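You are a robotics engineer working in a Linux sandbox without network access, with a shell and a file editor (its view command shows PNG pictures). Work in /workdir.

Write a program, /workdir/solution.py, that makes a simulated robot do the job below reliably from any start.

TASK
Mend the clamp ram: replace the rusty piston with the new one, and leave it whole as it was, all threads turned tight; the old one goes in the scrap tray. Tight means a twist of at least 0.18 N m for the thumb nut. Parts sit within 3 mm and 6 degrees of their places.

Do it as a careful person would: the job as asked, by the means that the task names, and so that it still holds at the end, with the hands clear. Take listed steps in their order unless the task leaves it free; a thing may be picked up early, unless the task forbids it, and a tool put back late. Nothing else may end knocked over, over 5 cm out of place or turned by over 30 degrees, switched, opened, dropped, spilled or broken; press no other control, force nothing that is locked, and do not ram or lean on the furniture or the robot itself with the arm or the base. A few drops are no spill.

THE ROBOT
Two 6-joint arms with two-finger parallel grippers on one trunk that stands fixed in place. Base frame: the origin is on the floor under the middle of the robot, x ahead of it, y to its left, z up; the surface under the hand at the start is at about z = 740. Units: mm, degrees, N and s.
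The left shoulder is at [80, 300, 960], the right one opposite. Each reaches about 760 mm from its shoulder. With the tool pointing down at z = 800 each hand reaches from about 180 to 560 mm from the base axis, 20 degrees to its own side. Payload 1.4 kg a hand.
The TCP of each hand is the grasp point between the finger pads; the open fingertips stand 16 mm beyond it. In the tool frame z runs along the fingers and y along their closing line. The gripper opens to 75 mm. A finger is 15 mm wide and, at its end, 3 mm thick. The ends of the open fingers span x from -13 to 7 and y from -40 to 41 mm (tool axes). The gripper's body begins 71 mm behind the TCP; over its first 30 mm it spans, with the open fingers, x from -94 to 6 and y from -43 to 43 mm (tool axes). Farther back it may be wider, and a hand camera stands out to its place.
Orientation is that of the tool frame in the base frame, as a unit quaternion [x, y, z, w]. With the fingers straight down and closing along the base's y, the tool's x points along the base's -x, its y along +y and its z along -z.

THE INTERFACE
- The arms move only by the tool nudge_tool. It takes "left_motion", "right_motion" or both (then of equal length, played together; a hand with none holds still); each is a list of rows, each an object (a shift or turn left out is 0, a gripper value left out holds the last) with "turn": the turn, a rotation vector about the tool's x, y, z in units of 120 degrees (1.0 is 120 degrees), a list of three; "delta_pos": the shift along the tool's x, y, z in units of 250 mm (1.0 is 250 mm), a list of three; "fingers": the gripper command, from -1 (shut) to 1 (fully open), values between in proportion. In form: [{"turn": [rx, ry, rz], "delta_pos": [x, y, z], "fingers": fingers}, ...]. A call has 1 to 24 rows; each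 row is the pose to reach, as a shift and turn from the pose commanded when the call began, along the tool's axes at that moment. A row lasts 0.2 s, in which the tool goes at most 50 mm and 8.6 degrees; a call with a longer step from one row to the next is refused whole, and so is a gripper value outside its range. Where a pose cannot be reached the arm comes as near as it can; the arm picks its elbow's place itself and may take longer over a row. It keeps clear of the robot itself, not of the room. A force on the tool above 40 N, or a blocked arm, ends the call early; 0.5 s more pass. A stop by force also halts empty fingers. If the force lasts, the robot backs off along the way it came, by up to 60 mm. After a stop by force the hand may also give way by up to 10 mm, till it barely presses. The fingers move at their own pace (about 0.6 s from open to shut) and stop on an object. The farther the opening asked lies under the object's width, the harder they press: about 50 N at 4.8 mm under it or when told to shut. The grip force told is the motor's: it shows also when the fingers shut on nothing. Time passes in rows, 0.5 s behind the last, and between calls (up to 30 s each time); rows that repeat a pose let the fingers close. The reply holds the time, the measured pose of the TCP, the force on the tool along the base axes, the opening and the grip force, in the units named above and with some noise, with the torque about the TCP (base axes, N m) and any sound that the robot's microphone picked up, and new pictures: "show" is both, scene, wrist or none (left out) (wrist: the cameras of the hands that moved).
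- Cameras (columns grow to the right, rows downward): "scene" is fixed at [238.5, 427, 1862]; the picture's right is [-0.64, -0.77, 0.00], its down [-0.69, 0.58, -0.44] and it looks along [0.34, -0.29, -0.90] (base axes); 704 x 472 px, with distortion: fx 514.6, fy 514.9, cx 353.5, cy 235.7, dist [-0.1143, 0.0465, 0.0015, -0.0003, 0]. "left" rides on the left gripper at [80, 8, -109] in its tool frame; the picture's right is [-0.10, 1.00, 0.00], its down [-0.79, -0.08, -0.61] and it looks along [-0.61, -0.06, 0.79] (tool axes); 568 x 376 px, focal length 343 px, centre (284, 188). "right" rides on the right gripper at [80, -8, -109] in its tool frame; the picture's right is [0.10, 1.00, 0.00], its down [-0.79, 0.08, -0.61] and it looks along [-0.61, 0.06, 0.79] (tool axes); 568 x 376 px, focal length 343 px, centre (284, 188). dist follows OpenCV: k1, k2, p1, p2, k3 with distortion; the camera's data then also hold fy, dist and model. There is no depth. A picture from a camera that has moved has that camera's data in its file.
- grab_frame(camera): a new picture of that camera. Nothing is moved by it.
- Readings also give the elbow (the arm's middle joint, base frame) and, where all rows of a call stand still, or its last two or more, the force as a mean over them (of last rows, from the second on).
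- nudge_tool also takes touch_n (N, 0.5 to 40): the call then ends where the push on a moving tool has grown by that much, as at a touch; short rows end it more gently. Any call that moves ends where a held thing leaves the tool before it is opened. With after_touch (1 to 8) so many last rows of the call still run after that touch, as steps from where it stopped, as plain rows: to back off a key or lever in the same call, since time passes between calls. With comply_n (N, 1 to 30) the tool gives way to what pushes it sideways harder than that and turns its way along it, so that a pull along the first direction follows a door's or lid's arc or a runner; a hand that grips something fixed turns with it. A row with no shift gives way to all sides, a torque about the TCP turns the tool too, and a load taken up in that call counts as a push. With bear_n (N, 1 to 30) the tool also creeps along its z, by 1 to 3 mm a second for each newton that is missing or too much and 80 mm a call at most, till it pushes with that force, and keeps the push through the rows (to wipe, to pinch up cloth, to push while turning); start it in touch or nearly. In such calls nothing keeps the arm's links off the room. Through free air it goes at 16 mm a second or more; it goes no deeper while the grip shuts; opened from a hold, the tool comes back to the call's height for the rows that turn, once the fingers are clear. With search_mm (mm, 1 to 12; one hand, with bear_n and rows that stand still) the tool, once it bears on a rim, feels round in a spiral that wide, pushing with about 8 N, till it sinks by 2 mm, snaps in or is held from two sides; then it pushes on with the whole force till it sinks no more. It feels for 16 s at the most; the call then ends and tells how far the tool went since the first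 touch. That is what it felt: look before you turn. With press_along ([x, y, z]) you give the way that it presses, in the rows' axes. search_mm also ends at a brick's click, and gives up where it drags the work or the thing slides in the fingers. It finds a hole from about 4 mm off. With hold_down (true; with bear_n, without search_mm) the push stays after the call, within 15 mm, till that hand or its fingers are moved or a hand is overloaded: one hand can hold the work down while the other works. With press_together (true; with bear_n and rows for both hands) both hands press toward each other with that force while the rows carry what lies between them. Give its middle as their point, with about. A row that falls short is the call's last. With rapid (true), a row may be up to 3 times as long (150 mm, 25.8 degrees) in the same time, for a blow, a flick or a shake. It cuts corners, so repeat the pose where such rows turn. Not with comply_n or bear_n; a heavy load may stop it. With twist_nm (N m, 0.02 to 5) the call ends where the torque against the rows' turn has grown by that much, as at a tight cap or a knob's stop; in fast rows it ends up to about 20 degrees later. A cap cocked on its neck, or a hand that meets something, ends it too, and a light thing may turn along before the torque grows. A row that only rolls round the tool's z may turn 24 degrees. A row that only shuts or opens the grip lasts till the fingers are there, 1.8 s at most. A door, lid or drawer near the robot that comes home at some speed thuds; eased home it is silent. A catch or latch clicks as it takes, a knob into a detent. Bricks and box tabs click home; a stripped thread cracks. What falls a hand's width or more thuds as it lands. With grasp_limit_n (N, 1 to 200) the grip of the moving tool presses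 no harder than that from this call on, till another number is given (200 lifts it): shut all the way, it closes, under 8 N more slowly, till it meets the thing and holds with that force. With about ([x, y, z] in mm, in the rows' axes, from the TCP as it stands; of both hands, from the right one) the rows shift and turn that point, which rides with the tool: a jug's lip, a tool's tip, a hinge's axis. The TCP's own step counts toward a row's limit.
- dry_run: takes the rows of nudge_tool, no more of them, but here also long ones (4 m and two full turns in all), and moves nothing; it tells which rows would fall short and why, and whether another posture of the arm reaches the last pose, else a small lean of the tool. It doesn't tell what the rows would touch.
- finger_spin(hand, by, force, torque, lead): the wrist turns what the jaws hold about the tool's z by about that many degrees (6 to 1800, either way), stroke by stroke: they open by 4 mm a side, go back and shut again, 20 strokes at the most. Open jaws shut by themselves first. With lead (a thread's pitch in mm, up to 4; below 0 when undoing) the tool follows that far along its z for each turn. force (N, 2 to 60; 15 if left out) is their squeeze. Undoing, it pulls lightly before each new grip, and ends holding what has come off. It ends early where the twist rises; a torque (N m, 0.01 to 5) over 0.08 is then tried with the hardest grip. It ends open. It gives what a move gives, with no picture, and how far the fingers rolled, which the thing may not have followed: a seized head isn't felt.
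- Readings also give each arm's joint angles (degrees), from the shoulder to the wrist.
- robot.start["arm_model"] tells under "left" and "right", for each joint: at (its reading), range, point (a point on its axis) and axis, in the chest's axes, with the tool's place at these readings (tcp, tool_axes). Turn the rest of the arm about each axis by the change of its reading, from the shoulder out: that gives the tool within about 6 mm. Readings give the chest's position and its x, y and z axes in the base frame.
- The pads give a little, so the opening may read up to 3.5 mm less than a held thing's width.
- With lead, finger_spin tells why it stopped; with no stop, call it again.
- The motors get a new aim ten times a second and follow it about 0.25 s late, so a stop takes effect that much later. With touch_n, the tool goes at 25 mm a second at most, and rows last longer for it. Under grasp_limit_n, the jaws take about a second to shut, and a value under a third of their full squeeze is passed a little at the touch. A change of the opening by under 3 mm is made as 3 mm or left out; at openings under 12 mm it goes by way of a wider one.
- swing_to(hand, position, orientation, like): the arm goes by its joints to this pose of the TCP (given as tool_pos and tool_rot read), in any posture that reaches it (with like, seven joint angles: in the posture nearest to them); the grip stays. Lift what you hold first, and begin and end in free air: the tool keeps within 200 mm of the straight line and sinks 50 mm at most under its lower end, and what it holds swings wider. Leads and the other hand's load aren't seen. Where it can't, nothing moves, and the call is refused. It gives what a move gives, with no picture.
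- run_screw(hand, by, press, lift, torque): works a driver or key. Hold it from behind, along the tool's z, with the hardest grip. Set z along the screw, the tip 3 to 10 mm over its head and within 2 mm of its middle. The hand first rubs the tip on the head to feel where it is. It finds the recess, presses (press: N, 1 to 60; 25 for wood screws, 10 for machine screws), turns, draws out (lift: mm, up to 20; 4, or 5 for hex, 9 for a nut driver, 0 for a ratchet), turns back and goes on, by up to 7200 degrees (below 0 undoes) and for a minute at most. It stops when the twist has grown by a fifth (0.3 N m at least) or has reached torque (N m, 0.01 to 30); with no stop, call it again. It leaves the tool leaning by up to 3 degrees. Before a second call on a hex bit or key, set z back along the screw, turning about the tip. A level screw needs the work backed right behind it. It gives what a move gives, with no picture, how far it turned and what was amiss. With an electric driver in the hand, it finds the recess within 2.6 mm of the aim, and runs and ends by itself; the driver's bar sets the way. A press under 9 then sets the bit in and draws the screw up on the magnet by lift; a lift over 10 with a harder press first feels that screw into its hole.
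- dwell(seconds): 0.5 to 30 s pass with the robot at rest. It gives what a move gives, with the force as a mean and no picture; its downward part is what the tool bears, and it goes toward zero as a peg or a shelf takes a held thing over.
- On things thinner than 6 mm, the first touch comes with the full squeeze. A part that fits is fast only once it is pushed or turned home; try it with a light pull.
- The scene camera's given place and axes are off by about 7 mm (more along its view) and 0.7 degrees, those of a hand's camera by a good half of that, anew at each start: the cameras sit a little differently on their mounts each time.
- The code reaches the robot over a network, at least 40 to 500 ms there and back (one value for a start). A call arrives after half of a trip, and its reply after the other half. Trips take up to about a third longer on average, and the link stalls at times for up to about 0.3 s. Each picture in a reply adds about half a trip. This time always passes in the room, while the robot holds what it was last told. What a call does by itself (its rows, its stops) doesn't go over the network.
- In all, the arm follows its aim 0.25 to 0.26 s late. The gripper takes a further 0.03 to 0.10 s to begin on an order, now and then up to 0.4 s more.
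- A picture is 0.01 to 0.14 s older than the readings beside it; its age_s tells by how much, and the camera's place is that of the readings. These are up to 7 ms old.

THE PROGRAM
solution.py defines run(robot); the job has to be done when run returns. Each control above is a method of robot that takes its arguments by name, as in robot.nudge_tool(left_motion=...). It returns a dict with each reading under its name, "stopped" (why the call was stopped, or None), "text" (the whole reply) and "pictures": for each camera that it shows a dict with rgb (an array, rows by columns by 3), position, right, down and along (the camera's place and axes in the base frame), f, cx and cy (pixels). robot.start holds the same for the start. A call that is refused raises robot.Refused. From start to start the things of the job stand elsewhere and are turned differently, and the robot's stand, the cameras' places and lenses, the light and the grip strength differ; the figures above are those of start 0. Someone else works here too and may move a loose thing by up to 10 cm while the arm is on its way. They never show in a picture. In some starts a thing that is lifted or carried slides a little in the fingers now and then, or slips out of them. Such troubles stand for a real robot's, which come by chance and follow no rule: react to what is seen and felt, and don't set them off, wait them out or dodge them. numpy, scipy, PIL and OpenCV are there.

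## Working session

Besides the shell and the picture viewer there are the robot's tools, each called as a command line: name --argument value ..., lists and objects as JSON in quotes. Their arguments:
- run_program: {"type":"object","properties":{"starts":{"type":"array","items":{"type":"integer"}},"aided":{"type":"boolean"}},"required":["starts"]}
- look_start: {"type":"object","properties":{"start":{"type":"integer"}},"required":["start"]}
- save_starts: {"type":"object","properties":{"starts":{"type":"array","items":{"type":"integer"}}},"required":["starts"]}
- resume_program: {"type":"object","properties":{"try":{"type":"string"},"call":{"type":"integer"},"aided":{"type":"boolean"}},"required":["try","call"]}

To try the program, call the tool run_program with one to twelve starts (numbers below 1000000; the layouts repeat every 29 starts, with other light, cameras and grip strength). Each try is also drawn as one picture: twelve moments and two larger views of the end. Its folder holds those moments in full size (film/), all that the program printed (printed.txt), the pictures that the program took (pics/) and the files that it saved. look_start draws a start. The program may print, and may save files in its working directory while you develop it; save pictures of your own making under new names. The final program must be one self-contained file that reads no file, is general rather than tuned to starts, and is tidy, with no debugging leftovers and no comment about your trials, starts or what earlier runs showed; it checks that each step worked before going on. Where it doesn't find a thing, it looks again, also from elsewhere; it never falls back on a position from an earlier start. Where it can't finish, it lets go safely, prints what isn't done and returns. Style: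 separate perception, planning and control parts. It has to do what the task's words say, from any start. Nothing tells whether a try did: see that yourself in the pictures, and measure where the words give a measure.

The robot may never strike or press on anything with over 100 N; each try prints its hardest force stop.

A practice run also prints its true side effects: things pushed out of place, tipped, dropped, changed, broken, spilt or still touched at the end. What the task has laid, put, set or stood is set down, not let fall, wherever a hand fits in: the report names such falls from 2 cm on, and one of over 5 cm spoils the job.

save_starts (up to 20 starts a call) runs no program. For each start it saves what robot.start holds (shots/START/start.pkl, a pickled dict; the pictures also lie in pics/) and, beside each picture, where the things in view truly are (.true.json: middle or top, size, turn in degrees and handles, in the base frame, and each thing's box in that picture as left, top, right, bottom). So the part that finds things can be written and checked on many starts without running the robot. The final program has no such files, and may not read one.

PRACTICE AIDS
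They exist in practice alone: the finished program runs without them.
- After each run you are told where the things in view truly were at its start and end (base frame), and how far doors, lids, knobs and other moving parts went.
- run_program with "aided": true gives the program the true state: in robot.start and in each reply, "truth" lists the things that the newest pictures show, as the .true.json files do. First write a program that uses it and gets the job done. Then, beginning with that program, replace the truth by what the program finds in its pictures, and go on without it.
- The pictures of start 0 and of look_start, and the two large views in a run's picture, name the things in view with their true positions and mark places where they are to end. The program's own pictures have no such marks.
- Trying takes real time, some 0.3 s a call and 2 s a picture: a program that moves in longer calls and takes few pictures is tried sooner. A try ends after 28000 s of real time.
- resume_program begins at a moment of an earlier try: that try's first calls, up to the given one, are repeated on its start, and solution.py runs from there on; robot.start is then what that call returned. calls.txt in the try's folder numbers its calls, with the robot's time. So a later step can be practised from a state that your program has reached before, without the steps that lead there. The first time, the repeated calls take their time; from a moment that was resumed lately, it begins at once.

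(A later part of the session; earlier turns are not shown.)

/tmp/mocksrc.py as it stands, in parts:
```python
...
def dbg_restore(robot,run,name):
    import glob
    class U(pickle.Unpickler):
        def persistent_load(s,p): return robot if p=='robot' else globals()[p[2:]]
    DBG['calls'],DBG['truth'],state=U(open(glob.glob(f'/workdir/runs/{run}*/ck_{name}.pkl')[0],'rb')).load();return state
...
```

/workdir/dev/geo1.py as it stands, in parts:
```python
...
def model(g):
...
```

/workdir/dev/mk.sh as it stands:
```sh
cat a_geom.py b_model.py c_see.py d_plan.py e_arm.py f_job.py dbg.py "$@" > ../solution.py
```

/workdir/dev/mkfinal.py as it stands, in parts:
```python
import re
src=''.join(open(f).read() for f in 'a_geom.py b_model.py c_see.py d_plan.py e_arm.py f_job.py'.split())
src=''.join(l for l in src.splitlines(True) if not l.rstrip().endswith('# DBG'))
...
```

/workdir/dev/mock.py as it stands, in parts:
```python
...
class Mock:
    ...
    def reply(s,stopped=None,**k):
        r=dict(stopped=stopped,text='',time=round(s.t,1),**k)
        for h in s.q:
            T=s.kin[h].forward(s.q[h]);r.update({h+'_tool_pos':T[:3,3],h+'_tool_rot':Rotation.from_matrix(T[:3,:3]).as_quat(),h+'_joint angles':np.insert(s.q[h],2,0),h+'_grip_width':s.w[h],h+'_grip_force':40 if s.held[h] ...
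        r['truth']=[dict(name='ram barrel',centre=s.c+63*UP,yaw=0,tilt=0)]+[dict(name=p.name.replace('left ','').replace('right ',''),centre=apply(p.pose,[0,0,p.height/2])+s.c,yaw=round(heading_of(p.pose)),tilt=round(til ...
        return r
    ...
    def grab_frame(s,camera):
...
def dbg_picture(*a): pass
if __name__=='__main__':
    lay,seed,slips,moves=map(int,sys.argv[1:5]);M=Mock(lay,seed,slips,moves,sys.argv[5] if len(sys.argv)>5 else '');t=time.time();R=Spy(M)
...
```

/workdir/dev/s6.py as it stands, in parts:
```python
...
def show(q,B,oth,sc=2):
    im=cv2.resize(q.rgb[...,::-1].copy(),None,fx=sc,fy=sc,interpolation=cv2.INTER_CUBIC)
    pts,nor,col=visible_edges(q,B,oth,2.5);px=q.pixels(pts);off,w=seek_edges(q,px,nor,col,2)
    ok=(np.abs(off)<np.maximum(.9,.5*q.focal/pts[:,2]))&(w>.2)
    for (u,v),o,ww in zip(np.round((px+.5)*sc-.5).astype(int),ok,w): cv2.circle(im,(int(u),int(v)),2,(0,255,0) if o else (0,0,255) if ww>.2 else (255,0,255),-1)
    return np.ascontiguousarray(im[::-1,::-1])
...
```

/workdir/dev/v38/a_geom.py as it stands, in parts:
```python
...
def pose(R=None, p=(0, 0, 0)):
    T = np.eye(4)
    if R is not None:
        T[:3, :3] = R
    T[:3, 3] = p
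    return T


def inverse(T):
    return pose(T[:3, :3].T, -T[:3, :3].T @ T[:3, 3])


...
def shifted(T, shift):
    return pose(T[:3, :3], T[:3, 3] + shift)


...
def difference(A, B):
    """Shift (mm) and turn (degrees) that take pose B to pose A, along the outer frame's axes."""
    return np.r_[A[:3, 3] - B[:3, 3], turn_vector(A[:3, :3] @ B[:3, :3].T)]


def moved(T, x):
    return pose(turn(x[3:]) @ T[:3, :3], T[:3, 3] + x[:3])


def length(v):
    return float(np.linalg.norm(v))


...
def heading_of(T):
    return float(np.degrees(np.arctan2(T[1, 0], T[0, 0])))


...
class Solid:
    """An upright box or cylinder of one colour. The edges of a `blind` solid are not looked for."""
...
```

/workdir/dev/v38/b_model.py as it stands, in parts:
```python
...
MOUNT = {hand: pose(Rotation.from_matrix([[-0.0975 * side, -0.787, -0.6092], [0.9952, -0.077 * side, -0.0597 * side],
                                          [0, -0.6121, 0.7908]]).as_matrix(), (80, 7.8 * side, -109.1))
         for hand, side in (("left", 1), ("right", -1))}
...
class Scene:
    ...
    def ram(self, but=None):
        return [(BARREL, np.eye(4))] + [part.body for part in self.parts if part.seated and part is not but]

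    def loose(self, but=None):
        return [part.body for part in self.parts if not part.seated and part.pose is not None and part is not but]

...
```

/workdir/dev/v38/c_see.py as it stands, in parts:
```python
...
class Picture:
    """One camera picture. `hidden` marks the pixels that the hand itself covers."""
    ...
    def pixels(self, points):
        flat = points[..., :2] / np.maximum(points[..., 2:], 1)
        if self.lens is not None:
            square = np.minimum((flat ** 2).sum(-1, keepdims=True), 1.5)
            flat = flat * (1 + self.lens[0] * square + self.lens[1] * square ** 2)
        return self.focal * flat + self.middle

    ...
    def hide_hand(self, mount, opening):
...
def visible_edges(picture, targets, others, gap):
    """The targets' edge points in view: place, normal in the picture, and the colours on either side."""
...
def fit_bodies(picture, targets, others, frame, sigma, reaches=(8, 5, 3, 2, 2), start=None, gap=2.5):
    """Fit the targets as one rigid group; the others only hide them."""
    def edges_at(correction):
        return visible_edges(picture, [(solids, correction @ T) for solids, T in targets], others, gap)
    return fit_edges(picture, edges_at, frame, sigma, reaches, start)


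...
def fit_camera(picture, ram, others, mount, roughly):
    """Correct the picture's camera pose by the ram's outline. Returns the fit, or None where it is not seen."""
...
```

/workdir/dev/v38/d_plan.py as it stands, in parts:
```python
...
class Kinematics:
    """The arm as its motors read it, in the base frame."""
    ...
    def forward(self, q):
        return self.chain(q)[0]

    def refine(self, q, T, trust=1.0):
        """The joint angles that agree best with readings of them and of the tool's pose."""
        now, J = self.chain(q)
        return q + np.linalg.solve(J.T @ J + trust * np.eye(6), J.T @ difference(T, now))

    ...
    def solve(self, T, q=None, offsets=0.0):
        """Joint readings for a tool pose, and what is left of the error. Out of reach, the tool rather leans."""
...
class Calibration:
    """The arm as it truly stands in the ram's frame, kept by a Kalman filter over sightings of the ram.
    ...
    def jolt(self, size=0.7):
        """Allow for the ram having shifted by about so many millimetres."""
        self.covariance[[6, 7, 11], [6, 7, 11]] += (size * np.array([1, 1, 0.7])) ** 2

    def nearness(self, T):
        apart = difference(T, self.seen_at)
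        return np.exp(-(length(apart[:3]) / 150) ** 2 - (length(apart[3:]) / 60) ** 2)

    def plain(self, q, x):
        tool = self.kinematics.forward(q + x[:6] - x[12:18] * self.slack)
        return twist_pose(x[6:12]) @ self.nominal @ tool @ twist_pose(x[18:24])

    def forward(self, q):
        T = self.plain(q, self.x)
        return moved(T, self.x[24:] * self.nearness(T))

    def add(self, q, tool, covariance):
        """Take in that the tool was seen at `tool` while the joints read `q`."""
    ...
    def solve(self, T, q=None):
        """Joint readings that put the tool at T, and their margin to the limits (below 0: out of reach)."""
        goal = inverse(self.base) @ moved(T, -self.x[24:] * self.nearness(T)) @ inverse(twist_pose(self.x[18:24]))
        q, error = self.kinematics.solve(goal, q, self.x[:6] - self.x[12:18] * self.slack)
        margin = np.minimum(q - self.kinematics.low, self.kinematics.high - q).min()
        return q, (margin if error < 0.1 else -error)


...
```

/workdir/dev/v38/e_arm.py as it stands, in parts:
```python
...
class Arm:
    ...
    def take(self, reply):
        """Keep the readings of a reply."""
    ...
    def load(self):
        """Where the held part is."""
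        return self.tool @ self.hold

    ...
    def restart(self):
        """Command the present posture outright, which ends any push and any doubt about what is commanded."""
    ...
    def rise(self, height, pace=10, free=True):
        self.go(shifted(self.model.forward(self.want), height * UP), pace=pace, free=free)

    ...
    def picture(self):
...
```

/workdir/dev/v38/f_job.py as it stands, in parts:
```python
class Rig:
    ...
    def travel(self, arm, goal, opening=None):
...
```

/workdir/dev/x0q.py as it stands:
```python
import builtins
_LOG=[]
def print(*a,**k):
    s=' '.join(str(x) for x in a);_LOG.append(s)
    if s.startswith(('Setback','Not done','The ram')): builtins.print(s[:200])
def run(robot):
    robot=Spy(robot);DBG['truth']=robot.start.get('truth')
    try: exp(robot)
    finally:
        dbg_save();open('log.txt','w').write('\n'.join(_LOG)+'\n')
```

View /tmp/a.png

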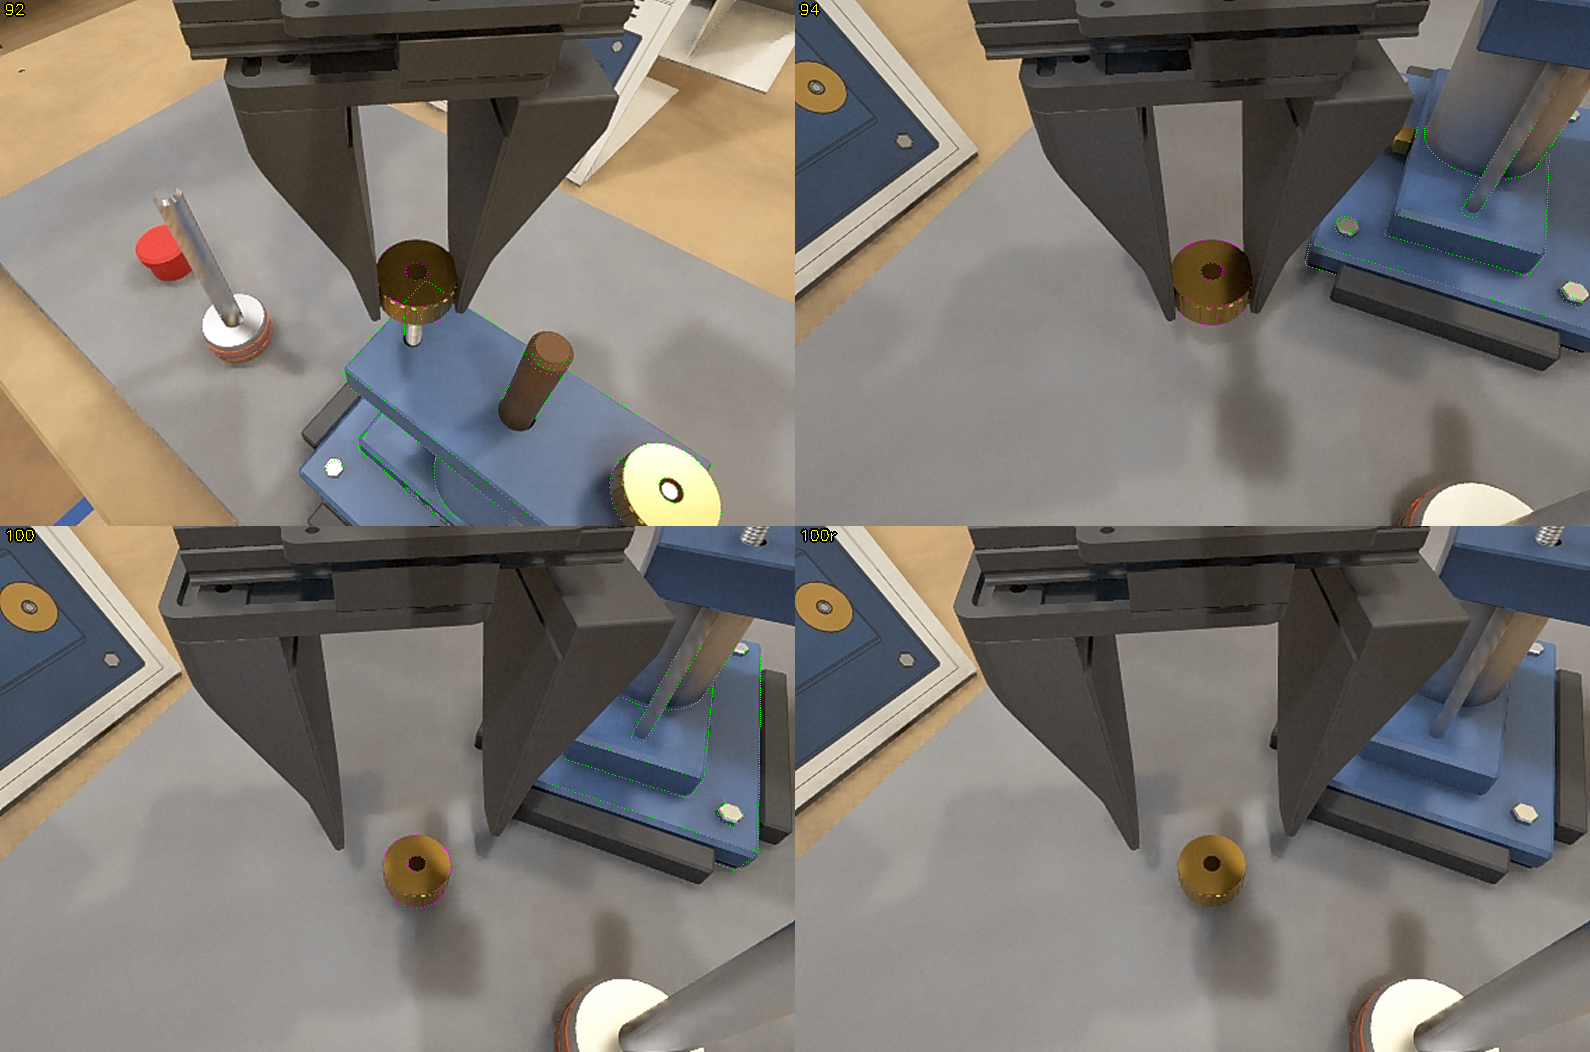

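```bash
cd /workdir/dev; cat > rp1.py <<'E'
# collect sightings of runs into /tmp/sights.pkl
exec(open('a_geom.py').read()+open('b_model.py').read()+open('c_see.py').read())
import sys,pickle,glob,json,re
from multiprocessing import Pool
def one(run):
    P=pickle.load(open(run+'/pics.pkl','rb'));LG=pickle.load(open(run+'/log.pkl','rb'))
    files=sorted(f for f in glob.glob(run+'/pics/*.png') if not f.split('/')[-1].startswith('000') and 'scene' not in f)[-len(P):]
    text=open(run+'/log.txt').read();out=[]
    used={int(m) for m in re.findall(r'\[(\d+)\]   fit ram [\d.]+ \d+ .*\n   sight',text)}
    last={}
    for p,f in zip(P,files):
        if p['n'] not in used: continue
        name,bodies,sh,fo=p['fits'][0]
        im=cv2.imread(f);d=json.load(open(f[:-3]+'json'));d['rgb']=im[...,::-1];pic=Picture(d);pic.hide_hand(p['mount'],p['opening'])
        B=[([Solid(r,c,h,(c[2]-h[2],c[2]+h[2]),col,bl) for r,c,h,col,bl in so],T) for so,T in bodies]
        view=B[0][1];frame=pose(view[:3,:3],inverse(p['mount'])[:3,3])
        fit=fit_bodies(pic,B,[],frame,[4,4,4,1,1,1],(2,))
        mine=[l for l in LG if l[1]==p['hand'] and l[0]<p['n']]
        since=[l for l in LG if last.get(p['hand'],0)<l[0]<p['n']];last[p['hand']]=p['n']
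        jolts=sum(1 for a,b in zip(since,since[1:]) if (a[10]>30)!=(b[10]>30))
        pts=visible_edges(pic,B,[],2.5)[0]
        out.append(dict(n=p['n'],hand=p['hand'],q=p['q'],slack=mine[-1][11],seen=inverse(view)@inverse(p['mount']),cov=fit.covariance,share=sh,found=fo,jolts=min(jolts,2),pred=p['camera']@inverse(p['mount']),pix=pic.pixels(pts).mean(0)))
    class U(pickle.Unpickler):
        def persistent_load(s,p): return globals().get(p[2:]) or type(p[2:],(),{}) if p!='robot' else None
    job=U(open(run+'/ck_14.pkl','rb')).load()[2]
    return run,out,{h:(a.kinematics.__dict__,a.model.nominal) for h,a in job.arms.items()}
if __name__=='__main__':
    pickle.dump(Pool(2).map(one,sorted(glob.glob('../runs/03[58]_*'))),open('/tmp/sights.pkl','wb'))
E
time python3 rp1.py
cat > rp2.py <<'E'
exec(''.join(open(f).read() for f in('a_geom.py','b_model.py','c_see.py','d_plan.py')))
import pickle
np.set_printoptions(suppress=True,precision=1,linewidth=200)
RUNS=pickle.load(open('/tmp/sights.pkl','rb'))
def kin(d):
    k=Kinematics.__new__(Kinematics);k.__dict__.update(d);return k
def maha(m,s):
    tool=s['seen'];keep=np.r_[np.ones(24),np.full(6,0.9*m.nearness(tool))];x=m.x*keep
    P=m.covariance*np.outer(keep,keep)+np.diag((1-keep**2)*m.SIGMA**2)
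    now=moved(m.plain(s['q'],x),x[24:]);H=np.array([difference(moved(m.plain(s['q'],y),y[24:]),now) for y in x+np.eye(30)/100]).T*100
    v=difference(tool,now);return v@np.linalg.solve(H@P@H.T+s['cov']+np.diag((m.LOCAL/4)**2),v),v
def replay(r,add,show=None):
    run,S,K=r;M={h:Calibration(kin(K[h][0]),K[h][1]) for h in K};out=[]
    for s in S:
        m=M[s['hand']];m.slack=s['slack']
        for _ in range(s['jolts']): m.jolt()
        d,v=maha(m,s);out.append((run[8:],s,d,v,m.sightings));add(m,s,d,v)
        if show: show(s,m,d,v)
    return out
if __name__=='__main__':
    from multiprocessing import Pool
    def f(r): return replay(r,lambda m,s,d,v:m.add(s['q'],s['seen'],s['cov']))
    O=sum(Pool(2).map(f,RUNS),[]);D=np.array([o[2] for o in O]);F=np.array([o[1]['found'] for o in O])
    for lo,hi in((0,100),(100,150),(150,200),(200,300),(300,999)):
        k=(F>=lo)&(F<hi);print(lo,hi,k.sum(),np.percentile(D[k],[50,75,90,97,99,100]))
    for run,s,d,v,c in O:
        if d>60: print(run,s['n'],s['hand'],c,'m2 %.0f'%d,'n',s['found'],'sh %.2f'%s['share'],v,'sig',np.sqrt(np.diag(s['cov'])).round(1),s['pix'].round())
E
time python3 rp2.py
```

```text
0 100 154 [  9.8  19.9  38.4  51.8  71.9 273.8]
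100 150 359 [ 11.7  27.   47.   91.3 136.6 490. ]
150 200 315 [  8.5  17.1  28.5  56.3  74.5 183.6]
200 300 586 [  6.   11.8  24.7  44.1  58.5 181.2]
300 999 797 [  4.    7.7  13.5  26.3  42.9 767.8]
035_start118 211 left 30 m2 85 n 264 sh 0.59 [ 0.1  0.5 -1.6  0.5 -1.1  0.6] sig [0.2 0.1 0.3 0.1 0.1 0.1] [282.  88.]
035_start118 277 left 39 m2 74 n 153 sh 0.64 [-2.1 -2.1  0.7  0.1 -1.2  0.3] sig [0.2 0.2 0.5 0.1 0.1 0.2] [281.  77.]
035_start118 287 left 41 m2 62 n 145 sh 0.62 [-0.5  0.5  1.   0.3 -1.  -0.1] sig [0.2 0.2 0.3 0.1 0.1 0.1] [274.  87.]
035_start119 278 left 36 m2 60 n 154 sh 0.63 [-1.3  1.  -0.2  0.4 -1.5  0.2] sig [0.2 0.2 0.4 0.1 0.1 0.2] [271.  75.]
035_start119 484 left 76 m2 76 n 302 sh 0.68 [-1.5 -2.3  0.   0.   0.  -0.2] sig [0.2 0.2 0.2 0.1 0.1 0.1] [262.  86.]
035_start120 309 left 38 m2 78 n 106 sh 0.61 [-2.  -1.   0.4  0.8 -1.5  0.4] sig [0.3 0.2 0.4 0.2 0.2 0.3] [266.  77.]
035_start120 365 left 52 m2 62 n 81 sh 0.63 [-1.5  1.8  0.2 -0.4 -0.1  0.7] sig [0.2 0.2 0.5 0.1 0.1 0.2] [292.  92.]
035_start122 289 left 42 m2 81 n 119 sh 0.68 [-0.  -2.6  2.8 -0.3  0.7 -0.3] sig [0.3 0.3 0.7 0.2 0.1 0.2] [281.  76.]
035_start123 366 right 35 m2 109 n 408 sh 0.76 [-0.7 -0.5 -5.7  1.3 -0.6 -0.2] sig [0.3 0.3 0.4 0.1 0.1 0.1] [469. 160.]
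035_start123 384 right 40 m2 66 n 113 sh 0.69 [-1.4  0.5 -3.9 -0.3 -0.5 -0.7] sig [0.3 0.2 0.6 0.2 0.1 0.3] [290.  83.]
035_start123 397 right 42 m2 121 n 125 sh 0.73 [ 1.2 -2.2 -2.2 -0.4 -0.8 -1.4] sig [0.2 0.2 0.4 0.1 0.1 0.2] [283.  91.]
035_start123 401 right 43 m2 78 n 125 sh 0.58 [ 0.8 -0.4  0.8  0.2  1.1  1.1] sig [0.2 0.2 0.6 0.1 0.1 0.2] [288.  82.]
035_start126 293 left 36 m2 65 n 126 sh 0.60 [-1.5 -2.3 -1.1  0.7 -0.7 -0.2] sig [0.2 0.2 0.5 0.2 0.1 0.2] [272.  77.]
035_start130 297 left 31 m2 91 n 125 sh 0.63 [-2.6 -2.2  0.1  0.1 -1.4  0.1] sig [0.3 0.2 0.5 0.2 0.1 0.2] [278.  77.]
035_start130 360 right 33 m2 136 n 148 sh 0.68 [-3.6  2.5 -0.7 -0.4 -1.3  0.2] sig [0.3 0.2 0.5 0.2 0.1 0.2] [286.  67.]
035_start130 373 right 35 m2 72 n 117 sh 0.60 [ 1.7 -2.4 -0.1 -0.1  0.4 -0.4] sig [0.1 0.1 0.4 0.1 0.1 0.2] [305.  82.]
035_start131 93 left 13 m2 93 n 113 sh 0.77 [ 0.6  0.5  1.3 -0.7  1.2 -0.8] sig [0.2 0.2 0.6 0.2 0.1 0.2] [277.  75.]
035_start131 316 left 35 m2 180 n 146 sh 0.64 [-3.  -3.2 -0.1  0.6 -1.6 -0.1] sig [0.2 0.2 0.5 0.2 0.1 0.2] [273.  66.]
035_start131 390 left 46 m2 63 n 202 sh 0.63 [-0.7 -3.2 -1.2  0.  -0.2 -0.6] sig [0.2 0.2 0.3 0.1 0.1 0.1] [281.  97.]
035_start134 505 left 76 m2 83 n 88 sh 0.48 [-2.3 -3.8  1.   2.6 -0.9  1.2] sig [0.5 1.  0.6 0.4 0.4 0.4] [268. 234.]
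038_start135 336 left 38 m2 66 n 118 sh 0.60 [-2.4  0.1  1.   0.5 -1.8  0.4] sig [0.3 0.2 0.6 0.2 0.1 0.2] [278.  71.]
038_start135 340 left 40 m2 63 n 131 sh 0.68 [-2.  -2.5  1.4  0.4 -1.2 -0. ] sig [0.3 0.2 0.5 0.2 0.1 0.2] [278.  73.]
038_start137 439 left 64 m2 78 n 130 sh 0.69 [-1.9 -2.7 -1.3 -0.1 -0.1 -0.2] sig [0.2 0.2 0.4 0.2 0.1 0.2] [294.  82.]
038_start137 454 left 65 m2 274 n 96 sh 0.61 [ 1.5  2.8  6.9  0.2 -1.  -0.1] sig [0.3 0.3 0.6 0.2 0.1 0.2] [281.  90.]
038_start137 463 left 67 m2 151 n 101 sh 0.59 [ 1.6  3.   5.   0.1 -0.5  0.1] sig [0.2 0.3 0.6 0.1 0.1 0.2] [282.  94.]
038_start137 467 left 68 m2 69 n 140 sh 0.67 [ 0.  -0.3 -2.5 -0.4  0.9  0.7] sig [0.2 0.2 0.5 0.1 0.1 0.2] [289.  88.]
038_start138 219 left 26 m2 85 n 322 sh 0.78 [-3.3 -0.9 -1.8  0.4  0.3 -0.3] sig [0.5 0.4 0.5 0.1 0.1 0.2] [232.  67.]
038_start138 343 left 41 m2 60 n 112 sh 0.65 [-0.3  0.5  3.5 -0.  -0.3  0.4] sig [0.2 0.3 0.5 0.2 0.1 0.2] [286.  93.]
038_start139 131 left 19 m2 65 n 228 sh 0.68 [-2.7 -2.9 -1.3 -0.1 -0.1  0.2] sig [0.2 0.2 0.3 0.1 0.1 0.1] [225.  98.]
038_start141 305 left 41 m2 112 n 160 sh 0.68 [-2.2 -2.9  0.3  0.6 -1.5  0.4] sig [0.3 0.2 0.4 0.1 0.1 0.2] [283.  74.]
038_start141 307 left 42 m2 90 n 143 sh 0.69 [-0.9 -1.2  2.1  0.5 -1.4 -0.1] sig [0.2 0.2 0.4 0.1 0.1 0.2] [273.  79.]
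038_start143 300 left 39 m2 131 n 149 sh 0.63 [-2.9 -2.6  0.3  0.7 -1.5  0.1] sig [0.2 0.2 0.4 0.2 0.1 0.2] [275.  71.]
038_start144 302 left 39 m2 130 n 115 sh 0.64 [-0.4  1.2  1.   0.7 -1.5  0.1] sig [0.2 0.1 0.3 0.1 0.1 0.2] [273.  89.]
038_start145 312 left 33 m2 119 n 105 sh 0.63 [-0.6 -3.8  2.4 -0.3  0.8  0.2] sig [0.4 0.5 0.9 0.2 0.2 0.2] [277.  74.]
038_start145 324 left 36 m2 69 n 156 sh 0.74 [-0.8  0.3 -0.2 -0.3 -1.1 -0.1] sig [0.2 0.3 0.6 0.2 0.1 0.2] [281.  77.]
038_start157 324 left 39 m2 117 n 115 sh 0.65 [-1.2  0.7 -1.5  0.1 -1.5 -0.3] sig [0.2 0.2 0.4 0.2 0.1 0.2] [269.  82.]
038_start157 366 left 47 m2 60 n 232 sh 0.68 [-1.4 -2.2 -0.6  0.1 -0.4 -0.7] sig [0.2 0.2 0.3 0.1 0.1 0.1] [325.  91.]
038_start161 94 left 14 m2 138 n 130 sh 0.61 [ 6.3 -3.4  8.2  1.5 -2.1 -0.2] sig [0.4 0.6 1.  0.5 0.2 0.2] [ 87. 214.]
038_start161 100 left 15 m2 184 n 170 sh 0.69 [-8.   1.1 -7.1  0.3  1.2 -0.1] sig [0.3 0.6 1.  0.2 0.2 0.1] [ 71. 216.]
038_start161 102 left 16 m2 490 n 143 sh 0.82 [ 9.1 -2.8 11.6 -1.2 -2.7  0.1] sig [0.3 0.1 0.4 0.2 0.2 0.3] [296.  59.]
038_start161 104 left 17 m2 768 n 435 sh 0.74 [-12.2   1.7  -5.2   0.8   1.2   0.2] sig [0.2 0.2 0.2 0.1 0.1 0.1] [287. 103.]
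038_start161 107 left 18 m2 181 n 244 sh 0.72 [-3.7  2.8 -3.6  0.4  0.3  0.1] sig [0.1 0.1 0.1 0.1 0.1 0.1] [312.  99.]
038_start161 135 left 19 m2 86 n 175 sh 0.74 [-6.8  7.2 -0.9 -0.1  0.3 -0.2] sig [0.2 0.3 0.4 0.1 0.1 0.2] [279.  99.]
038_start161 140 left 20 m2 75 n 181 sh 0.76 [-0.3 -2.6 -3.2 -0.   0.8 -0.1] sig [0.1 0.2 0.3 0.1 0.1 0.1] [275. 109.]
real	2m8.272s
user	3m42.731s
sys	0m1.706s

real	0m33.003s
user	0m57.499s
sys	0m0.112s
```

```bash
cd /workdir/dev; cat > rp3.py <<'E'
exec(open('rp2.py').read().split("if __name__")[0])
from multiprocessing import Pool
def mk(gate=1e9,reject=99,infl=0,drift=0,local=1,toR=0):
    def add(self,s,d,v):
        q,tool,cov=s['q'],s['seen'],s['cov']*(1+infl)
        if self.sightings>=4 and s['found']<=150 and length(v[:3])>reject+2*np.sqrt(np.trace(cov[:3,:3])): return
        SG=self.SIGMA*np.r_[np.ones(24),np.full(6,local)]
        keep=np.r_[np.ones(24),np.full(6,0.9*self.nearness(tool))]
        prior=self.x=self.x*keep
        P=self.covariance*np.outer(keep,keep)+np.diag((1-keep**2)*SG**2)
        P[range(6),range(6)]+=drift**2
        R=cov+np.diag((self.LOCAL/4)**2)
        for i in range(3):
            now=moved(self.plain(q,self.x),self.x[24:])
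            H=np.array([difference(moved(self.plain(q,x),x[24:]),now) for x in self.x+np.eye(30)/100]).T*100
            miss=difference(tool,now)+H@(self.x-prior)
            if i==0 and self.sightings>=4:
                m2=miss@np.linalg.solve(H@P@H.T+R,miss);E=np.outer(miss,miss)*max(1/gate-1/m2,0)
                P[24:,24:]+=E*(1-toR);R=R+E*toR
            gain=P@H.T@np.linalg.inv(H@P@H.T+R);self.x=prior+gain@miss
        self.covariance,self.seen_at,self.sightings=P-gain@H@P,tool,self.sightings+1
    return add
V=[{},dict(gate=20),dict(gate=10),dict(gate=20,reject=6),dict(gate=20,toR=.5),dict(gate=20,toR=1),dict(gate=20,infl=2),dict(gate=20,drift=.03),dict(gate=20,local=1.6),dict(gate=20,infl=2,local=1.6,reject=6)]
def f(a):
    k,r=a;near=[];inner=mk(**V[k])
    def add(m,s,d,v): near.append(m.nearness(s['seen']));inner(m,s,d,v)
    return [(o[0],o[1]['n'],o[1]['found'],length(o[3][:3]),length(o[3][3:]),n,o[4]) for o,n in zip(replay(r,add),near)]
with Pool(2) as pool:
  for k in range(len(V)):
    O=[o for o in sum(pool.map(f,[(k,r) for r in RUNS]),[]) if o[6]>=4];A=np.array([o[2:6] for o in O]);bad=np.array(['161' in o[0] for o in O])
    s=str(V[k]).ljust(55)
    for m in((A[:,0]>200)&(A[:,3]<.5),(A[:,0]>200)&(A[:,3]>=.5),A[:,0]<=200):
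        e=A[m&~bad,1];s+=' | %d mean %.2f p99 %.1f rot %.2f'%(len(e),e.mean(),np.percentile(e,99),A[m&~bad,2].mean())
    print(s,'161:',np.array([o[3] for o in O if '161' in o[0] and 94<=o[1]<=150]),flush=True)
E
time python3 rp3.py
```

```text
{}                                                      | 378 mean 1.98 p99 5.8 rot 0.39 | 797 mean 1.18 p99 3.7 rot 0.29 | 827 mean 1.78 p99 5.0 rot 0.57 161: [10.8 10.7 15.  13.4  5.9 10.   4.1  3.6]
{'gate': 20}                                            | 378 mean 1.97 p99 5.8 rot 0.39 | 797 mean 1.18 p99 3.7 rot 0.29 | 827 mean 1.80 p99 5.3 rot 0.57 161: [11.1 13.3 16.5 11.   2.2  5.8  2.4  2.1]
{'gate': 10}                                            | 378 mean 1.94 p99 5.7 rot 0.38 | 797 mean 1.18 p99 3.7 rot 0.30 | 827 mean 1.79 p99 5.4 rot 0.57 161: [10.7 13.5 16.1 11.1  1.9  5.5  2.3  2.2]
{'gate': 20, 'reject': 6}                               | 378 mean 1.97 p99 5.8 rot 0.39 | 797 mean 1.18 p99 3.7 rot 0.29 | 827 mean 1.79 p99 5.2 rot 0.57 161: [11.1  5.5 16.9  1.   2.7  5.7  2.3  2.1]
{'gate': 20, 'toR': 0.5}                                | 378 mean 1.96 p99 5.8 rot 0.38 | 797 mean 1.18 p99 3.6 rot 0.29 | 827 mean 1.77 p99 5.0 rot 0.57 161: [11.1  9.4 16.4  5.6  2.4  6.1  1.8  1.9]
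{'gate': 20, 'toR': 1}                                  | 378 mean 1.97 p99 5.8 rot 0.38 | 797 mean 1.18 p99 3.7 rot 0.29 | 827 mean 1.78 p99 5.1 rot 0.58 161: [11.1  5.8 16.5  0.6  2.5  6.3  0.7  1.9]
{'gate': 20, 'infl': 2}                                 | 378 mean 1.98 p99 5.8 rot 0.39 | 797 mean 1.23 p99 3.8 rot 0.30 | 827 mean 1.81 p99 5.2 rot 0.59 161: [11.1 13.  16.5 11.   2.1  5.8  2.4  2.3]
{'gate': 20, 'drift': 0.03}                             | 378 mean 2.02 p99 5.9 rot 0.40 | 797 mean 1.17 p99 3.7 rot 0.29 | 827 mean 1.80 p99 5.4 rot 0.57 161: [10.9 13.3 16.3 11.   2.1  5.7  2.5  2.1]
{'gate': 20, 'local': 1.6}                              | 378 mean 1.94 p99 5.7 rot 0.39 | 797 mean 1.15 p99 3.6 rot 0.29 | 827 mean 1.76 p99 5.3 rot 0.56 161: [10.9 13.1 16.2 10.8  2.2  5.8  2.4  2.2]
{'gate': 20, 'infl': 2, 'local': 1.6, 'reject': 6}      | 378 mean 1.94 p99 5.5 rot 0.39 | 797 mean 1.19 p99 3.6 rot 0.29 | 827 mean 1.76 p99 5.1 rot 0.57 161: [10.8  5.8 16.7  0.6  2.7  5.7  2.3  2.1]
real	4m34.026s
user	8m12.343s
sys	0m0.171s
```

```bash
cd /workdir/dev; cat > /tmp/q.py <<'E'
exec(open('rp3.py').read().split("V=[")[0])
np.set_printoptions(precision=1)
r=[r for r in RUNS if '161' in r[0]][0]
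k=kin(r[2]['left'][0]);print(k.stops,k.low,k.high)
inner=mk(gate=20,toR=1,reject=6)
def show(s,m,d,v):
    if s['hand']=='left' and s['n']<200: print(s['n'],s['found'],'q',s['q'],'slack',s['slack'],'v',v,'seen',s['seen'][:3,3],round(heading_of(s['seen'][:,1:])-90))
replay(r,inner,show);
LG=pickle.load(open(r[0]+'/log.pkl','rb'))
for l in LG:
    if 88<=l[0]<=114: print(l[0],'want',l[2],'q',l[4],l[8])
E
python3 /tmp/q.py
```

```text
[[-148.  -88.    2.  -88.    2. -118.]
 [ 173.  118.  175.   88.  178.  118.]] [-146.  -86.   28.  -86.    4. -116.] [171.5 116.5 173.5  86.5 176.5 116.5]
16 506 q [24.2 18.5 78.3 73.3 90.3  0.9] slack [0. 0. 0. 0. 0. 0.] v [ 9.   9.  -1.7  4.3  4.1 -2.5] seen [-103.7   56.9  243.1] -26
18 446 q [30.2 21.8 78.9 65.5 93.8 35.6] slack [ 1.  1. -1.  1.  1.  1.] v [ 1.6  0.5 -0.3  0.4  0.2 -0.2] seen [-92.7  -6.6 218.1] 3
20 412 q [ 14.8  31.9  64.7  74.8  78.9 -66.4] slack [ 1.  1.  1. -1.  1.  1.] v [-0.3 -4.2  1.1  0.5 -0.  -0.3] seen [ -9.1  91.6 216. ] -85
22 619 q [36.1 36.4 53.7 82.8 98.1 83.9] slack [-1.  1. -1.  1. -1. -1.] v [ 1.   0.2 -0.7  0.1 -0.1  0.1] seen [-75.3 -75.6 230.7] 45
31 374 q [-8.4 28.  67.1 79.7 88.   1.8] slack [-1. -1.  1. -1. -1. -1.] v [-0.8  0.2 -0.4 -0.3 -0.2  0. ] seen [-58.5 235.9 237.1] 7
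33 181 q [ -0.3  17.   94.3  63.7  88.  -26.4] slack [ 1.  1. -1.  1. -1. -1.] v [ 0.3 -0.5 -1.4 -0.3 -0.1  0.1] seen [-97.7 206.9 183.3] -29
35 316 q [24.4 44.7 46.4 75.4 87.3 -3.2] slack [ 1. -1.  1. -1.  0. -1.] v [-2.   1.3 -1.5  0.3  0.  -0.2] seen [ -5.2   3.3 202.3] -31
38 357 q [24.5 43.6 57.2 66.1 87.3 -2.5] slack [ 1.   1.  -1.   1.  -0.8  1. ] v [-0.1 -0.2 -1.   0.   0.3  0.1] seen [ -4.8   2.3 162.9] -30
45 293 q [24.3 45.7 47.  74.2 87.1 -2.7] slack [-0.5  1.  -1.   1.  -0.7 -1. ] v [-0.8 -0.7  0.5 -0.  -0.1 -0.2] seen [ -2.8   1.3 192.6] -30
55 460 q [18.7 29.3 80.7 48.1 88.1  2.1] slack [-1.  -1.  -1.   1.   0.3 -1. ] v [ 0.4  1.3 -0.4 -0.   0.1  0.1] seen [ -3.9  48.1 163.3] -20
57 453 q [19.  30.2 85.8 41.5 88.1  2.2] slack [ 1. -1.  1. -1.  1.  1.] v [-0.4 -0.2  0.8 -0.   0.  -0. ] seen [ -2.2  46.1 137.4] -20
84 218 q [13.6 43.1 59.4 73.1 88.2 61.7] slack [-1.  1. -1. -1.  1.  1.] v [-1.3 -3.5 -1.   0.6 -0.3  0.3] seen [ -3.5  45.1 162. ] 45
87 245 q [13.7 42.9 65.4 66.7 87.7 61.4] slack [-0.8 -1.   1.  -1.  -1.  -1. ] v [-0.   0.9  0.6  0.2 -0.1  0. ] seen [ -2.5  43.9 138. ] 45
91 213 q [13.7 42.4 61.9 70.5 87.6 61.3] slack [-0.4 -1.  -1.   1.  -0.7 -0.9] v [ 1.9 -0.6  0.  -0.1  0.5 -0.7] seen [ -0.7  43.3 156.3] 44
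94 130 q [ 10.3  63.9  48.2  63.1  88.5 -46.3] slack [-0.4 -0.3  1.  -1.  -0.3  1. ] v [ 6.6 -3.6  8.2  1.5 -2.1 -0.2] seen [ 73.3 126.8  53.2] -60
100 170 q [  9.4  60.6  49.9  63.9  88.3 -46.8] slack [-0.6  1.   1.  -1.  -0.5 -0.8] v [-1.4 -3.  -4.4  0.3  0.4 -0.5] seen [ 63.6 135.2  60.9] -59
102 143 q [28.9 37.5 66.3 53.5 87.7  2.2] slack [-1.  -1.  -1.   1.  -0.5 -1. ] v [10.9 -0.6 12.9 -1.2 -2.9 -0.1] seen [  4.7 -44.4 182.8] -30
104 435 q [25.2 25.  85.9 49.1 87.  -1. ] slack [ 1.  -0.9  1.  -1.  -0.9  1. ] v [ 0.   0.7  0.5  0.3  0.1 -0.2] seen [-46.7  12.  169.3] -30
107 244 q [29.  39.8 71.9 46.1 87.8  2.1] slack [ 1. -1.  1. -1.  1.  1.] v [ 1.4  2.3 -0.   0.4  0.2  0.3] seen [ -0.8 -41.7 129.4] -30
135 175 q [ 30.   51.7  42.5  75.3  83.4 -26.8] slack [-0.8  1.  -1.   1.   1.  -1. ] v [-0.9  6.2  0.2 -0.  -0.  -0.1] seen [-10.3 -35.  164.3] -60
140 181 q [ 30.2  51.1  49.6  66.8  84.  -26.1] slack [-1.  -1.  -1.  -1.   1.   0.8] v [ 0.  -0.8  0.3 -0.2  0.3 -0. ] seen [ -1.9 -42.8 137.5] -60
149 195 q [29.4 40.5 61.7 56.1 87.8  2.3] slack [-0.1 -0.7  0.5 -0.8  0.4  1. ] v [-1.1 -1.3 -0.8 -0.2  0.3 -0.6] seen [ -3.1 -46.7 167.4] -31
152 252 q [29.1 40.1 69.4 48.8 88.4  2.9] slack [-1. -1.  1. -1.  1.  1.] v [ 0.6  0.4 -0.2 -0.  -0.1  0. ] seen [ -3.3 -42.2 136.6] -30
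159 227 q [29.1 40.2 62.  57.2 88.3  3.7] slack [-0.6  1.  -1.   0.9  1.  -0.5] v [-0.1  0.5 -0.7 -0.   0.1 -0.4] seen [ -7.  -41.4 166.9] -30
162 265 q [29.  40.4 68.8 49.3 88.1  2.6] slack [-1. -1.  1. -1. -1. -1.] v [ 0.1 -0.2 -0.3  0.1 -0.1  0.1] seen [ -3.3 -42.3 136.8] -30
169 358 q [29.2 25.4 66.1 74.  87.3  1.8] slack [ 0.7  1.  -1.   1.  -0.7  1. ] v [ 0.4  0.5  0.1 -0.1 -0.1  0.6] seen [-83.4   2.  251.4] -31
171 195 q [29.3 39.9 62.8 56.  88.2  2.6] slack [ 1. -1.  1.  1.  1.  1.] v [ 0.2  0.8 -0.9 -0.1 -0.  -0.4] seen [ -3.7 -41.6 167.2] -31
173 231 q [29.3 40.3 68.8 49.  88.2  3. ] slack [ 1.  1. -1. -1.  1.  1.] v [ 1.4 -0.5  0.4  0.1 -0.1 -0.1] seen [ -1.3 -43.4 138. ] -30
183 373 q [29.4 25.3 66.5 73.5 87.8  1.7] slack [ 0.6  1.  -1.   1.  -0.5  1. ] v [ 0.5  0.2  0.9 -0.   0.3  0.3] seen [-81.6   2.  251.5] -31
185 202 q [29.4 39.  63.8 55.2 88.2  2.9] slack [ 1. -1.  1.  1.  1.  1.] v [-1.   0.5 -0.2 -0.2 -0.8 -0.5] seen [ -5.2 -41.8 169.7] -30
187 231 q [29.4 40.6 68.6 49.4 88.2  3.3] slack [ 0.5  1.  -1.  -1.   1.   1. ] v [ 0.7 -0.5  0.1  0.   0.4 -0.3] seen [ -2.7 -43.4 136.6] -30
194 373 q [29.  25.3 67.  73.  87.8  2.2] slack [-0.3  0.9 -1.   1.  -1.   0.7] v [-1.6 -1.8 -0.3  0.  -0.1  0.4] seen [-82.3   1.8 248.5] -30
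196 170 q [28.9 39.5 62.8 56.3 88.   2.4] slack [-1. -1.  1.  1. -1. -1.] v [-0.3 -0.2 -0.2 -0.1 -0.2 -0. ] seen [ -4.4 -40.8 170.5] -30
198 234 q [29.3 40.2 68.8 49.1 88.1  2.8] slack [-1.  1. -1. -1.  1.  1.] v [1.7 1.8 0.4 0.1 0.  0. ] seen [ -1.5 -42.9 138.9] -30
88 want [13.7 42.9 65.4 66.7 87.7 61.4] q [13.7 42.7 65.8 66.3 87.5 61.4] [-1.5  0.3  0.1]
89 want [13.7 42.7 62.8 69.6 87.7 61.4] q [13.7 42.5 63.3 69.1 87.5 61.4] [-1.5  0.4 -2.9]
90 want [13.7 42.7 61.2 71.  87.7 61.3] q [13.7 42.4 61.9 70.5 87.5 61.4] [-2.2  0.2 -3.3]
92 want [ 10.1  61.6  45.6  67.4  88.4 -46.7] q [ 10.4  65.4  42.8  69.3  88.4 -46.2] [13.4 -2.8 -0.9]
93 want [ 10.2  62.5  49.3  62.8  88.4 -46.6] q [ 10.3  63.9  48.2  63.2  88.4 -46.2] [11.7 -2.3 -1. ]
95 want [  9.8  63.9  50.5  61.7  88.4 -46.4] q [ 10.   63.8  50.8  61.7  88.4 -46.5] [ 8.2 -1.1 -1.7]
96 want [  9.8  65.1  54.5  55.9  88.4 -46.6] q [  9.7  64.1  53.5  57.2  88.4 -46.6] [ 7.  -1.5  2.3]
97 want [  9.7  64.1  53.5  57.2  88.4 -46.6] q [  9.6  63.7  54.   57.   88.2 -46.6] [-0.2 -1.2 -0.7]
98 want [  9.7  64.1  53.5  57.2  88.4 -46.6] q [  9.6  63.8  54.1  56.9  88.3 -46.6] [ 2.1 -1.1 -0.7]
99 want [  9.6  61.7  48.9  64.2  88.4 -46.7] q [  9.4  60.6  49.8  63.9  88.3 -46.8] [ 1.3 -0.6 -1.3]
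101 want [28.9 37.9 67.1 53.3 87.8  2.5] q [28.9 37.5 66.1 53.7 87.7  2.2] [ 3.8 -1.4  2.3]
103 want [25.2 25.1 85.5 49.3 86.9 -1.2] q [25.3 25.  85.8 49.1 87.1 -0.9] [-6.3  1.4 -1.3]
105 want [28.8 40.  64.9 53.8 87.7  2.2] q [29.  40.1 63.6 55.  87.9  2.1] [ 4.4 -1.1  2.5]
106 want [29.1 40.5 70.8 47.4 87.8  2.3] q [29.  39.8 71.8 46.2 87.9  2.1] [ 5.4 -1.1  4.5]
108 want [29.2 39.5 71.8 46.6 87.9  2.6] q [29.1 39.7 71.7 46.3 87.9  2.2] [1.6 0.6 0.2]
109 want [29.1 39.5 71.7 46.7 87.5  2.2] q [29.1 39.7 71.7 46.4 87.7  2.2] [ 5.9 -1.7  1. ]
110 want [29.1 39.5 71.7 46.7 87.4  2.2] q [29.2 39.7 71.7 46.4 87.8  2.3] [ 4.2 -0.4 -0.3]
111 want [  27.9   52.3   49.2   79.5   72.8 -110.1] q [  27.9   52.2   49.3   79.9   72.8 -109.7] [-1.3  0.3 -0.3]
112 want [ 29.8  53.1  47.5  79.9 103.  113.5] q [ 29.7  52.5  48.6  79.8 101.3 113.7] [-9.3  3.3  0. ]
113 want [  27.8   52.3   49.    79.6   72.8 -110.1] q [  27.6   52.2   49.3   79.8   72.6 -109.8] [-4.4  0.3 -0.2]
114 want [ 29.8  53.2  47.4  80.  103.  113.5] q [ 29.8  52.9  47.9  80.2 101.3 113.2] [-12.9   5.3   0.2]
```

```bash
cd /workdir/runs/038_start161; sed -n '88,110p' calls.txt | cut -c1-150; python3 - <<'E'
import pickle,glob,json
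P=pickle.load(open('pics.pkl','rb'))
files=sorted(f for f in glob.glob('pics/*.png') if not f.split('/')[-1].startswith('000') and 'scene' not in f)[-len(P):]
for p,f in zip(P,files):
    if 84<=p['n']<=150:
        d=json.load(open(f[:-3]+'json'));print(p['n'],f,{k:v for k,v in d.items() if k not in('right','down','f','cx','cy')})
E
ls film; grep -a "^\[10[01]\]\|^\[99\]" -A1 log.txt | grep -a sag
```

```text
88 208.0 s nudge_tool
89 209.6 s nudge_tool
90 210.6 s nudge_tool
91 210.6 s grab_frame
92 216.8 s nudge_tool
93 217.8 s nudge_tool
94 217.8 s grab_frame
95 219.3 s nudge_tool
96 221.7 s nudge_tool
97 222.7 s nudge_tool
98 223.8 s nudge_tool
99 225.8 s nudge_tool
100 225.8 s grab_frame
101 231.0 s nudge_tool
102 231.1 s grab_frame
103 234.6 s nudge_tool
104 234.8 s grab_frame
105 238.4 s nudge_tool
106 240.4 s nudge_tool
107 240.4 s grab_frame
108 241.6 s nudge_tool
109 242.4 s nudge_tool
110 243.2 s nudge_tool
84 pics/107_left.png {'position': [420.7, 102.4, 1025.7], 'along': [0.5051, 0.3747, -0.7775], 'age_s': 0.022}
87 pics/110_left.png {'position': [419.6, 101.7, 1001.2], 'along': [0.5142, 0.3625, -0.7773], 'age_s': 0.044}
91 pics/114_left.png {'position': [419.3, 102.1, 1020.4], 'along': [0.5169, 0.3601, -0.7766], 'age_s': 0.029}
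94 pics/118_left.png {'position': [508.0, 313.3, 899.9], 'along': [0.3449, -0.5739, -0.7428], 'age_s': 0.017}
100 pics/124_left.png {'position': [504.5, 321.9, 919.1], 'along': [0.3587, -0.5746, -0.7356], 'age_s': 0.043}
102 pics/127_left.png {'position': [383.4, 122.3, 1000.6], 'along': [0.7267, -0.4795, -0.4919], 'age_s': 0.03}
104 pics/129_left.png {'position': [344.1, 174.0, 1001.9], 'along': [0.7124, -0.4591, -0.5309], 'age_s': 0.013}
107 pics/132_left.png {'position': [387.4, 120.0, 959.8], 'along': [0.7231, -0.4774, -0.4991], 'age_s': 0.02}
135 pics/165_left.png {'position': [430.7, 150.5, 1010.0], 'along': [0.3481, -0.6832, -0.6419], 'age_s': 0.015}
140 pics/171_left.png {'position': [435.1, 145.5, 981.7], 'along': [0.3781, -0.6855, -0.6222], 'age_s': 0.02}
149 pics/181_left.png {'position': [388.8, 115.8, 999.7], 'along': [0.7171, -0.4781, -0.5071], 'age_s': 0.039}
00_0s.png
01_22s.png
02_44s.png
03_64s.png
04_105s.png
05_126s.png
06_166s.png
07_201s.png
08_258s.png
09_325s.png
10_382s.png
11_451s.png
         sag [ 0.03 -0.44 -0.64  0.33  0.14 -0.03]
         sag [ 0.01 -0.17  0.19  0.02  0.18  0.1 ]
```

```bash
cd /workdir/dev; cat > x10.py <<'E'
def exp(robot):
    job=dbg_restore(robot,'038_start161','10');arm=job.arms['left'];arm.take(robot.start)
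    import builtins
    def shot(tag):
        p=arm.picture();fit=fit_camera(p,job.scene.ram(),job.scene.loose(),arm.mount,True)
        builtins.print(tag,arm.q.round(2),(p.camera@inverse(arm.mount))[:3,3].round(1),fit and (fit.found,round(fit.share,2)),difference(p.camera@inverse(arm.mount),arm.tool).round(1))
    shot('0');shot('1');arm.take(robot.dwell(seconds=2));shot('2');builtins.print(arm.force,arm.torque)
    o=robot.grab_frame(camera='scene');cv2.imwrite('sc.png',o['pictures']['scene']['rgb'][...,::-1])
    arm.restart();shot('restart');arm.rise(6);shot('up');arm.rise(-6);shot('down');arm.rise(20);shot('up');arm.rise(-20);shot('down')
E
sh mk.sh x0q.py x10.py
```

```text
(no output)
```

resume_program --try "038_start161" --call 101

```text
start 161: the program ran to its end; ended at 243 s after 15 calls; force stops 0; side effects: none; picture: runs/039_start161/film.png
truly, at the start (base frame, mm): new piston middle [466.0, 274.0, 816.0], turned -130.0 degrees; ram head middle [485.0, 110.0, 852.0], turned -90.0 degrees; rubber pad middle [485.0, 110.0, 908.0], turned -90.0 degrees; thumb nut middle [485.0, 155.0, 871.0], turned -90.0 degrees; thumb nut middle [485.0, 65.0, 871.0], turned -90.0 degrees; rusty piston middle [485.0, 110.0, 846.0], turned -90.0 degrees; ram scrap top [535.0, -190.0, 756.0], turned -90.0 degrees; scrap tray middle [535.0, -190.0, 767.0], turned -90.0 degrees; ram barrel middle [485.0, 110.0, 815.0], turned -90.0 degrees; ram kit board middle [555.0, 110.0, 752.0], turned -90.0 degrees
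truly, at the end (base frame, mm): new piston middle [466.0, 274.0, 816.0], turned -130.0 degrees; ram head middle [485.0, 110.0, 853.0], turned -89.0 degrees; rubber pad middle [474.0, 357.0, 764.0], turned -59.0 degrees; thumb nut middle [549.0, 244.0, 760.0], turned 64.0 degrees; thumb nut middle [485.0, 65.0, 871.0], turned -90.0 degrees; rusty piston middle [485.0, 110.0, 846.0], turned -89.0 degrees; ram scrap top [535.0, -190.0, 756.0], turned -90.0 degrees; ram barrel middle [485.0, 110.0, 815.0], turned -90.0 degrees; ram kit board middle [555.0, 110.0, 752.0], turned -90.0 degrees; scrap tray middle [535.0, -190.0, 767.0], turned -90.0 degrees
0 [28.92 37.46 66.25 53.63 87.7   2.14] [  4.7 -44.4 182.9] (145, np.float64(0.83)) [ 6.4 -0.1 13.9 -1.5 -3.   0.2]
1 [28.87 37.45 66.06 53.64 87.7   2.15] [ -3.  -40.2 171.3] (188, np.float64(0.77)) [-2.2  4.2  1.3 -0.3 -0.8  0.1]
2 [28.88 37.47 66.3  53.66 87.69  2.15] [ -4.8 -39.2 168.8] (195, np.float64(0.74)) [-3.   4.7  0.2 -0.2 -0.6  0. ]
[ 5.43 -1.81  1.85] [0.04 0.02 0.  ]
restart [28.78 37.41 65.61 54.26 87.72  2.09] [ -4.4 -39.5 172.8] (189, np.float64(0.75)) [-3.4  3.9  0.6 -0.2 -0.6  0. ]
up [28.78 37.32 64.06 55.76 87.7   2.06] [ -4.4 -39.6 180.4] (182, np.float64(0.82)) [-3.4  3.9  0.7 -0.2 -0.7  0. ]
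down [28.72 37.3  65.49 54.22 87.72  2.07] [ -3.7 -39.9 173.7] (186, np.float64(0.77)) [-4.3  3.8 -1.7 -0.1 -0.4 -0. ]
up [28.69 37.38 60.43 58.86 87.72  2.05] [ -3.7 -40.  196.5] (147, np.float64(0.82)) [-4.2  3.3 -1.3 -0.1 -0.4  0.1]
down [28.72 37.36 65.06 54.49 87.71  2.1 ] [ -3.5 -40.  175.2] (183, np.float64(0.78)) [-4.9  3.5 -1.3 -0.1 -0.4 -0.1]
```

```bash
cd /workdir/dev; cat > x10.py <<'E'
def exp(robot):
    job=dbg_restore(robot,'038_start161','10');arm=job.arms['left'];arm.take(robot.start)
    import builtins
    def burst(tag):
        P=[]
        for i in range(13):
            o=robot.grab_frame(camera='left');P.append((o.get('time'),o['pictures']['left']))
            if i>8: time.sleep(.4)
        out=[]
        for t,d in P:
            p=Picture(d);p.hide_hand(arm.mount,arm.opening);q=arm.kinematics.refine(arm.q,p.told_pose@inverse(MOUNT['left']),0.001);p.camera=arm.model.forward(q)@arm.mount
            fit=fit_camera(p,job.scene.ram(),job.scene.loose(),arm.mount,True);out.append((t,p.camera@inverse(arm.mount),arm.model.forward(q),d.get('age_s')))
        builtins.print(tag,arm.reply['time'])
        for t,T,M,a in out: builtins.print('  ',t,a,difference(T,out[-1][1])[[0,1,2,4]].round(1),'motors',difference(M,out[-1][2])[:3].round(1))
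    burst('replayed')
    arm.restart();T=arm.tool
    job.travel(arm,shifted(T,[70,130,20]));job.travel(arm,T);burst('travel')
    arm.rise(30);arm.rise(-30,pace=8);burst('rise')
E
sh mk.sh x0q.py x10.py
```

```text
(no output)
```

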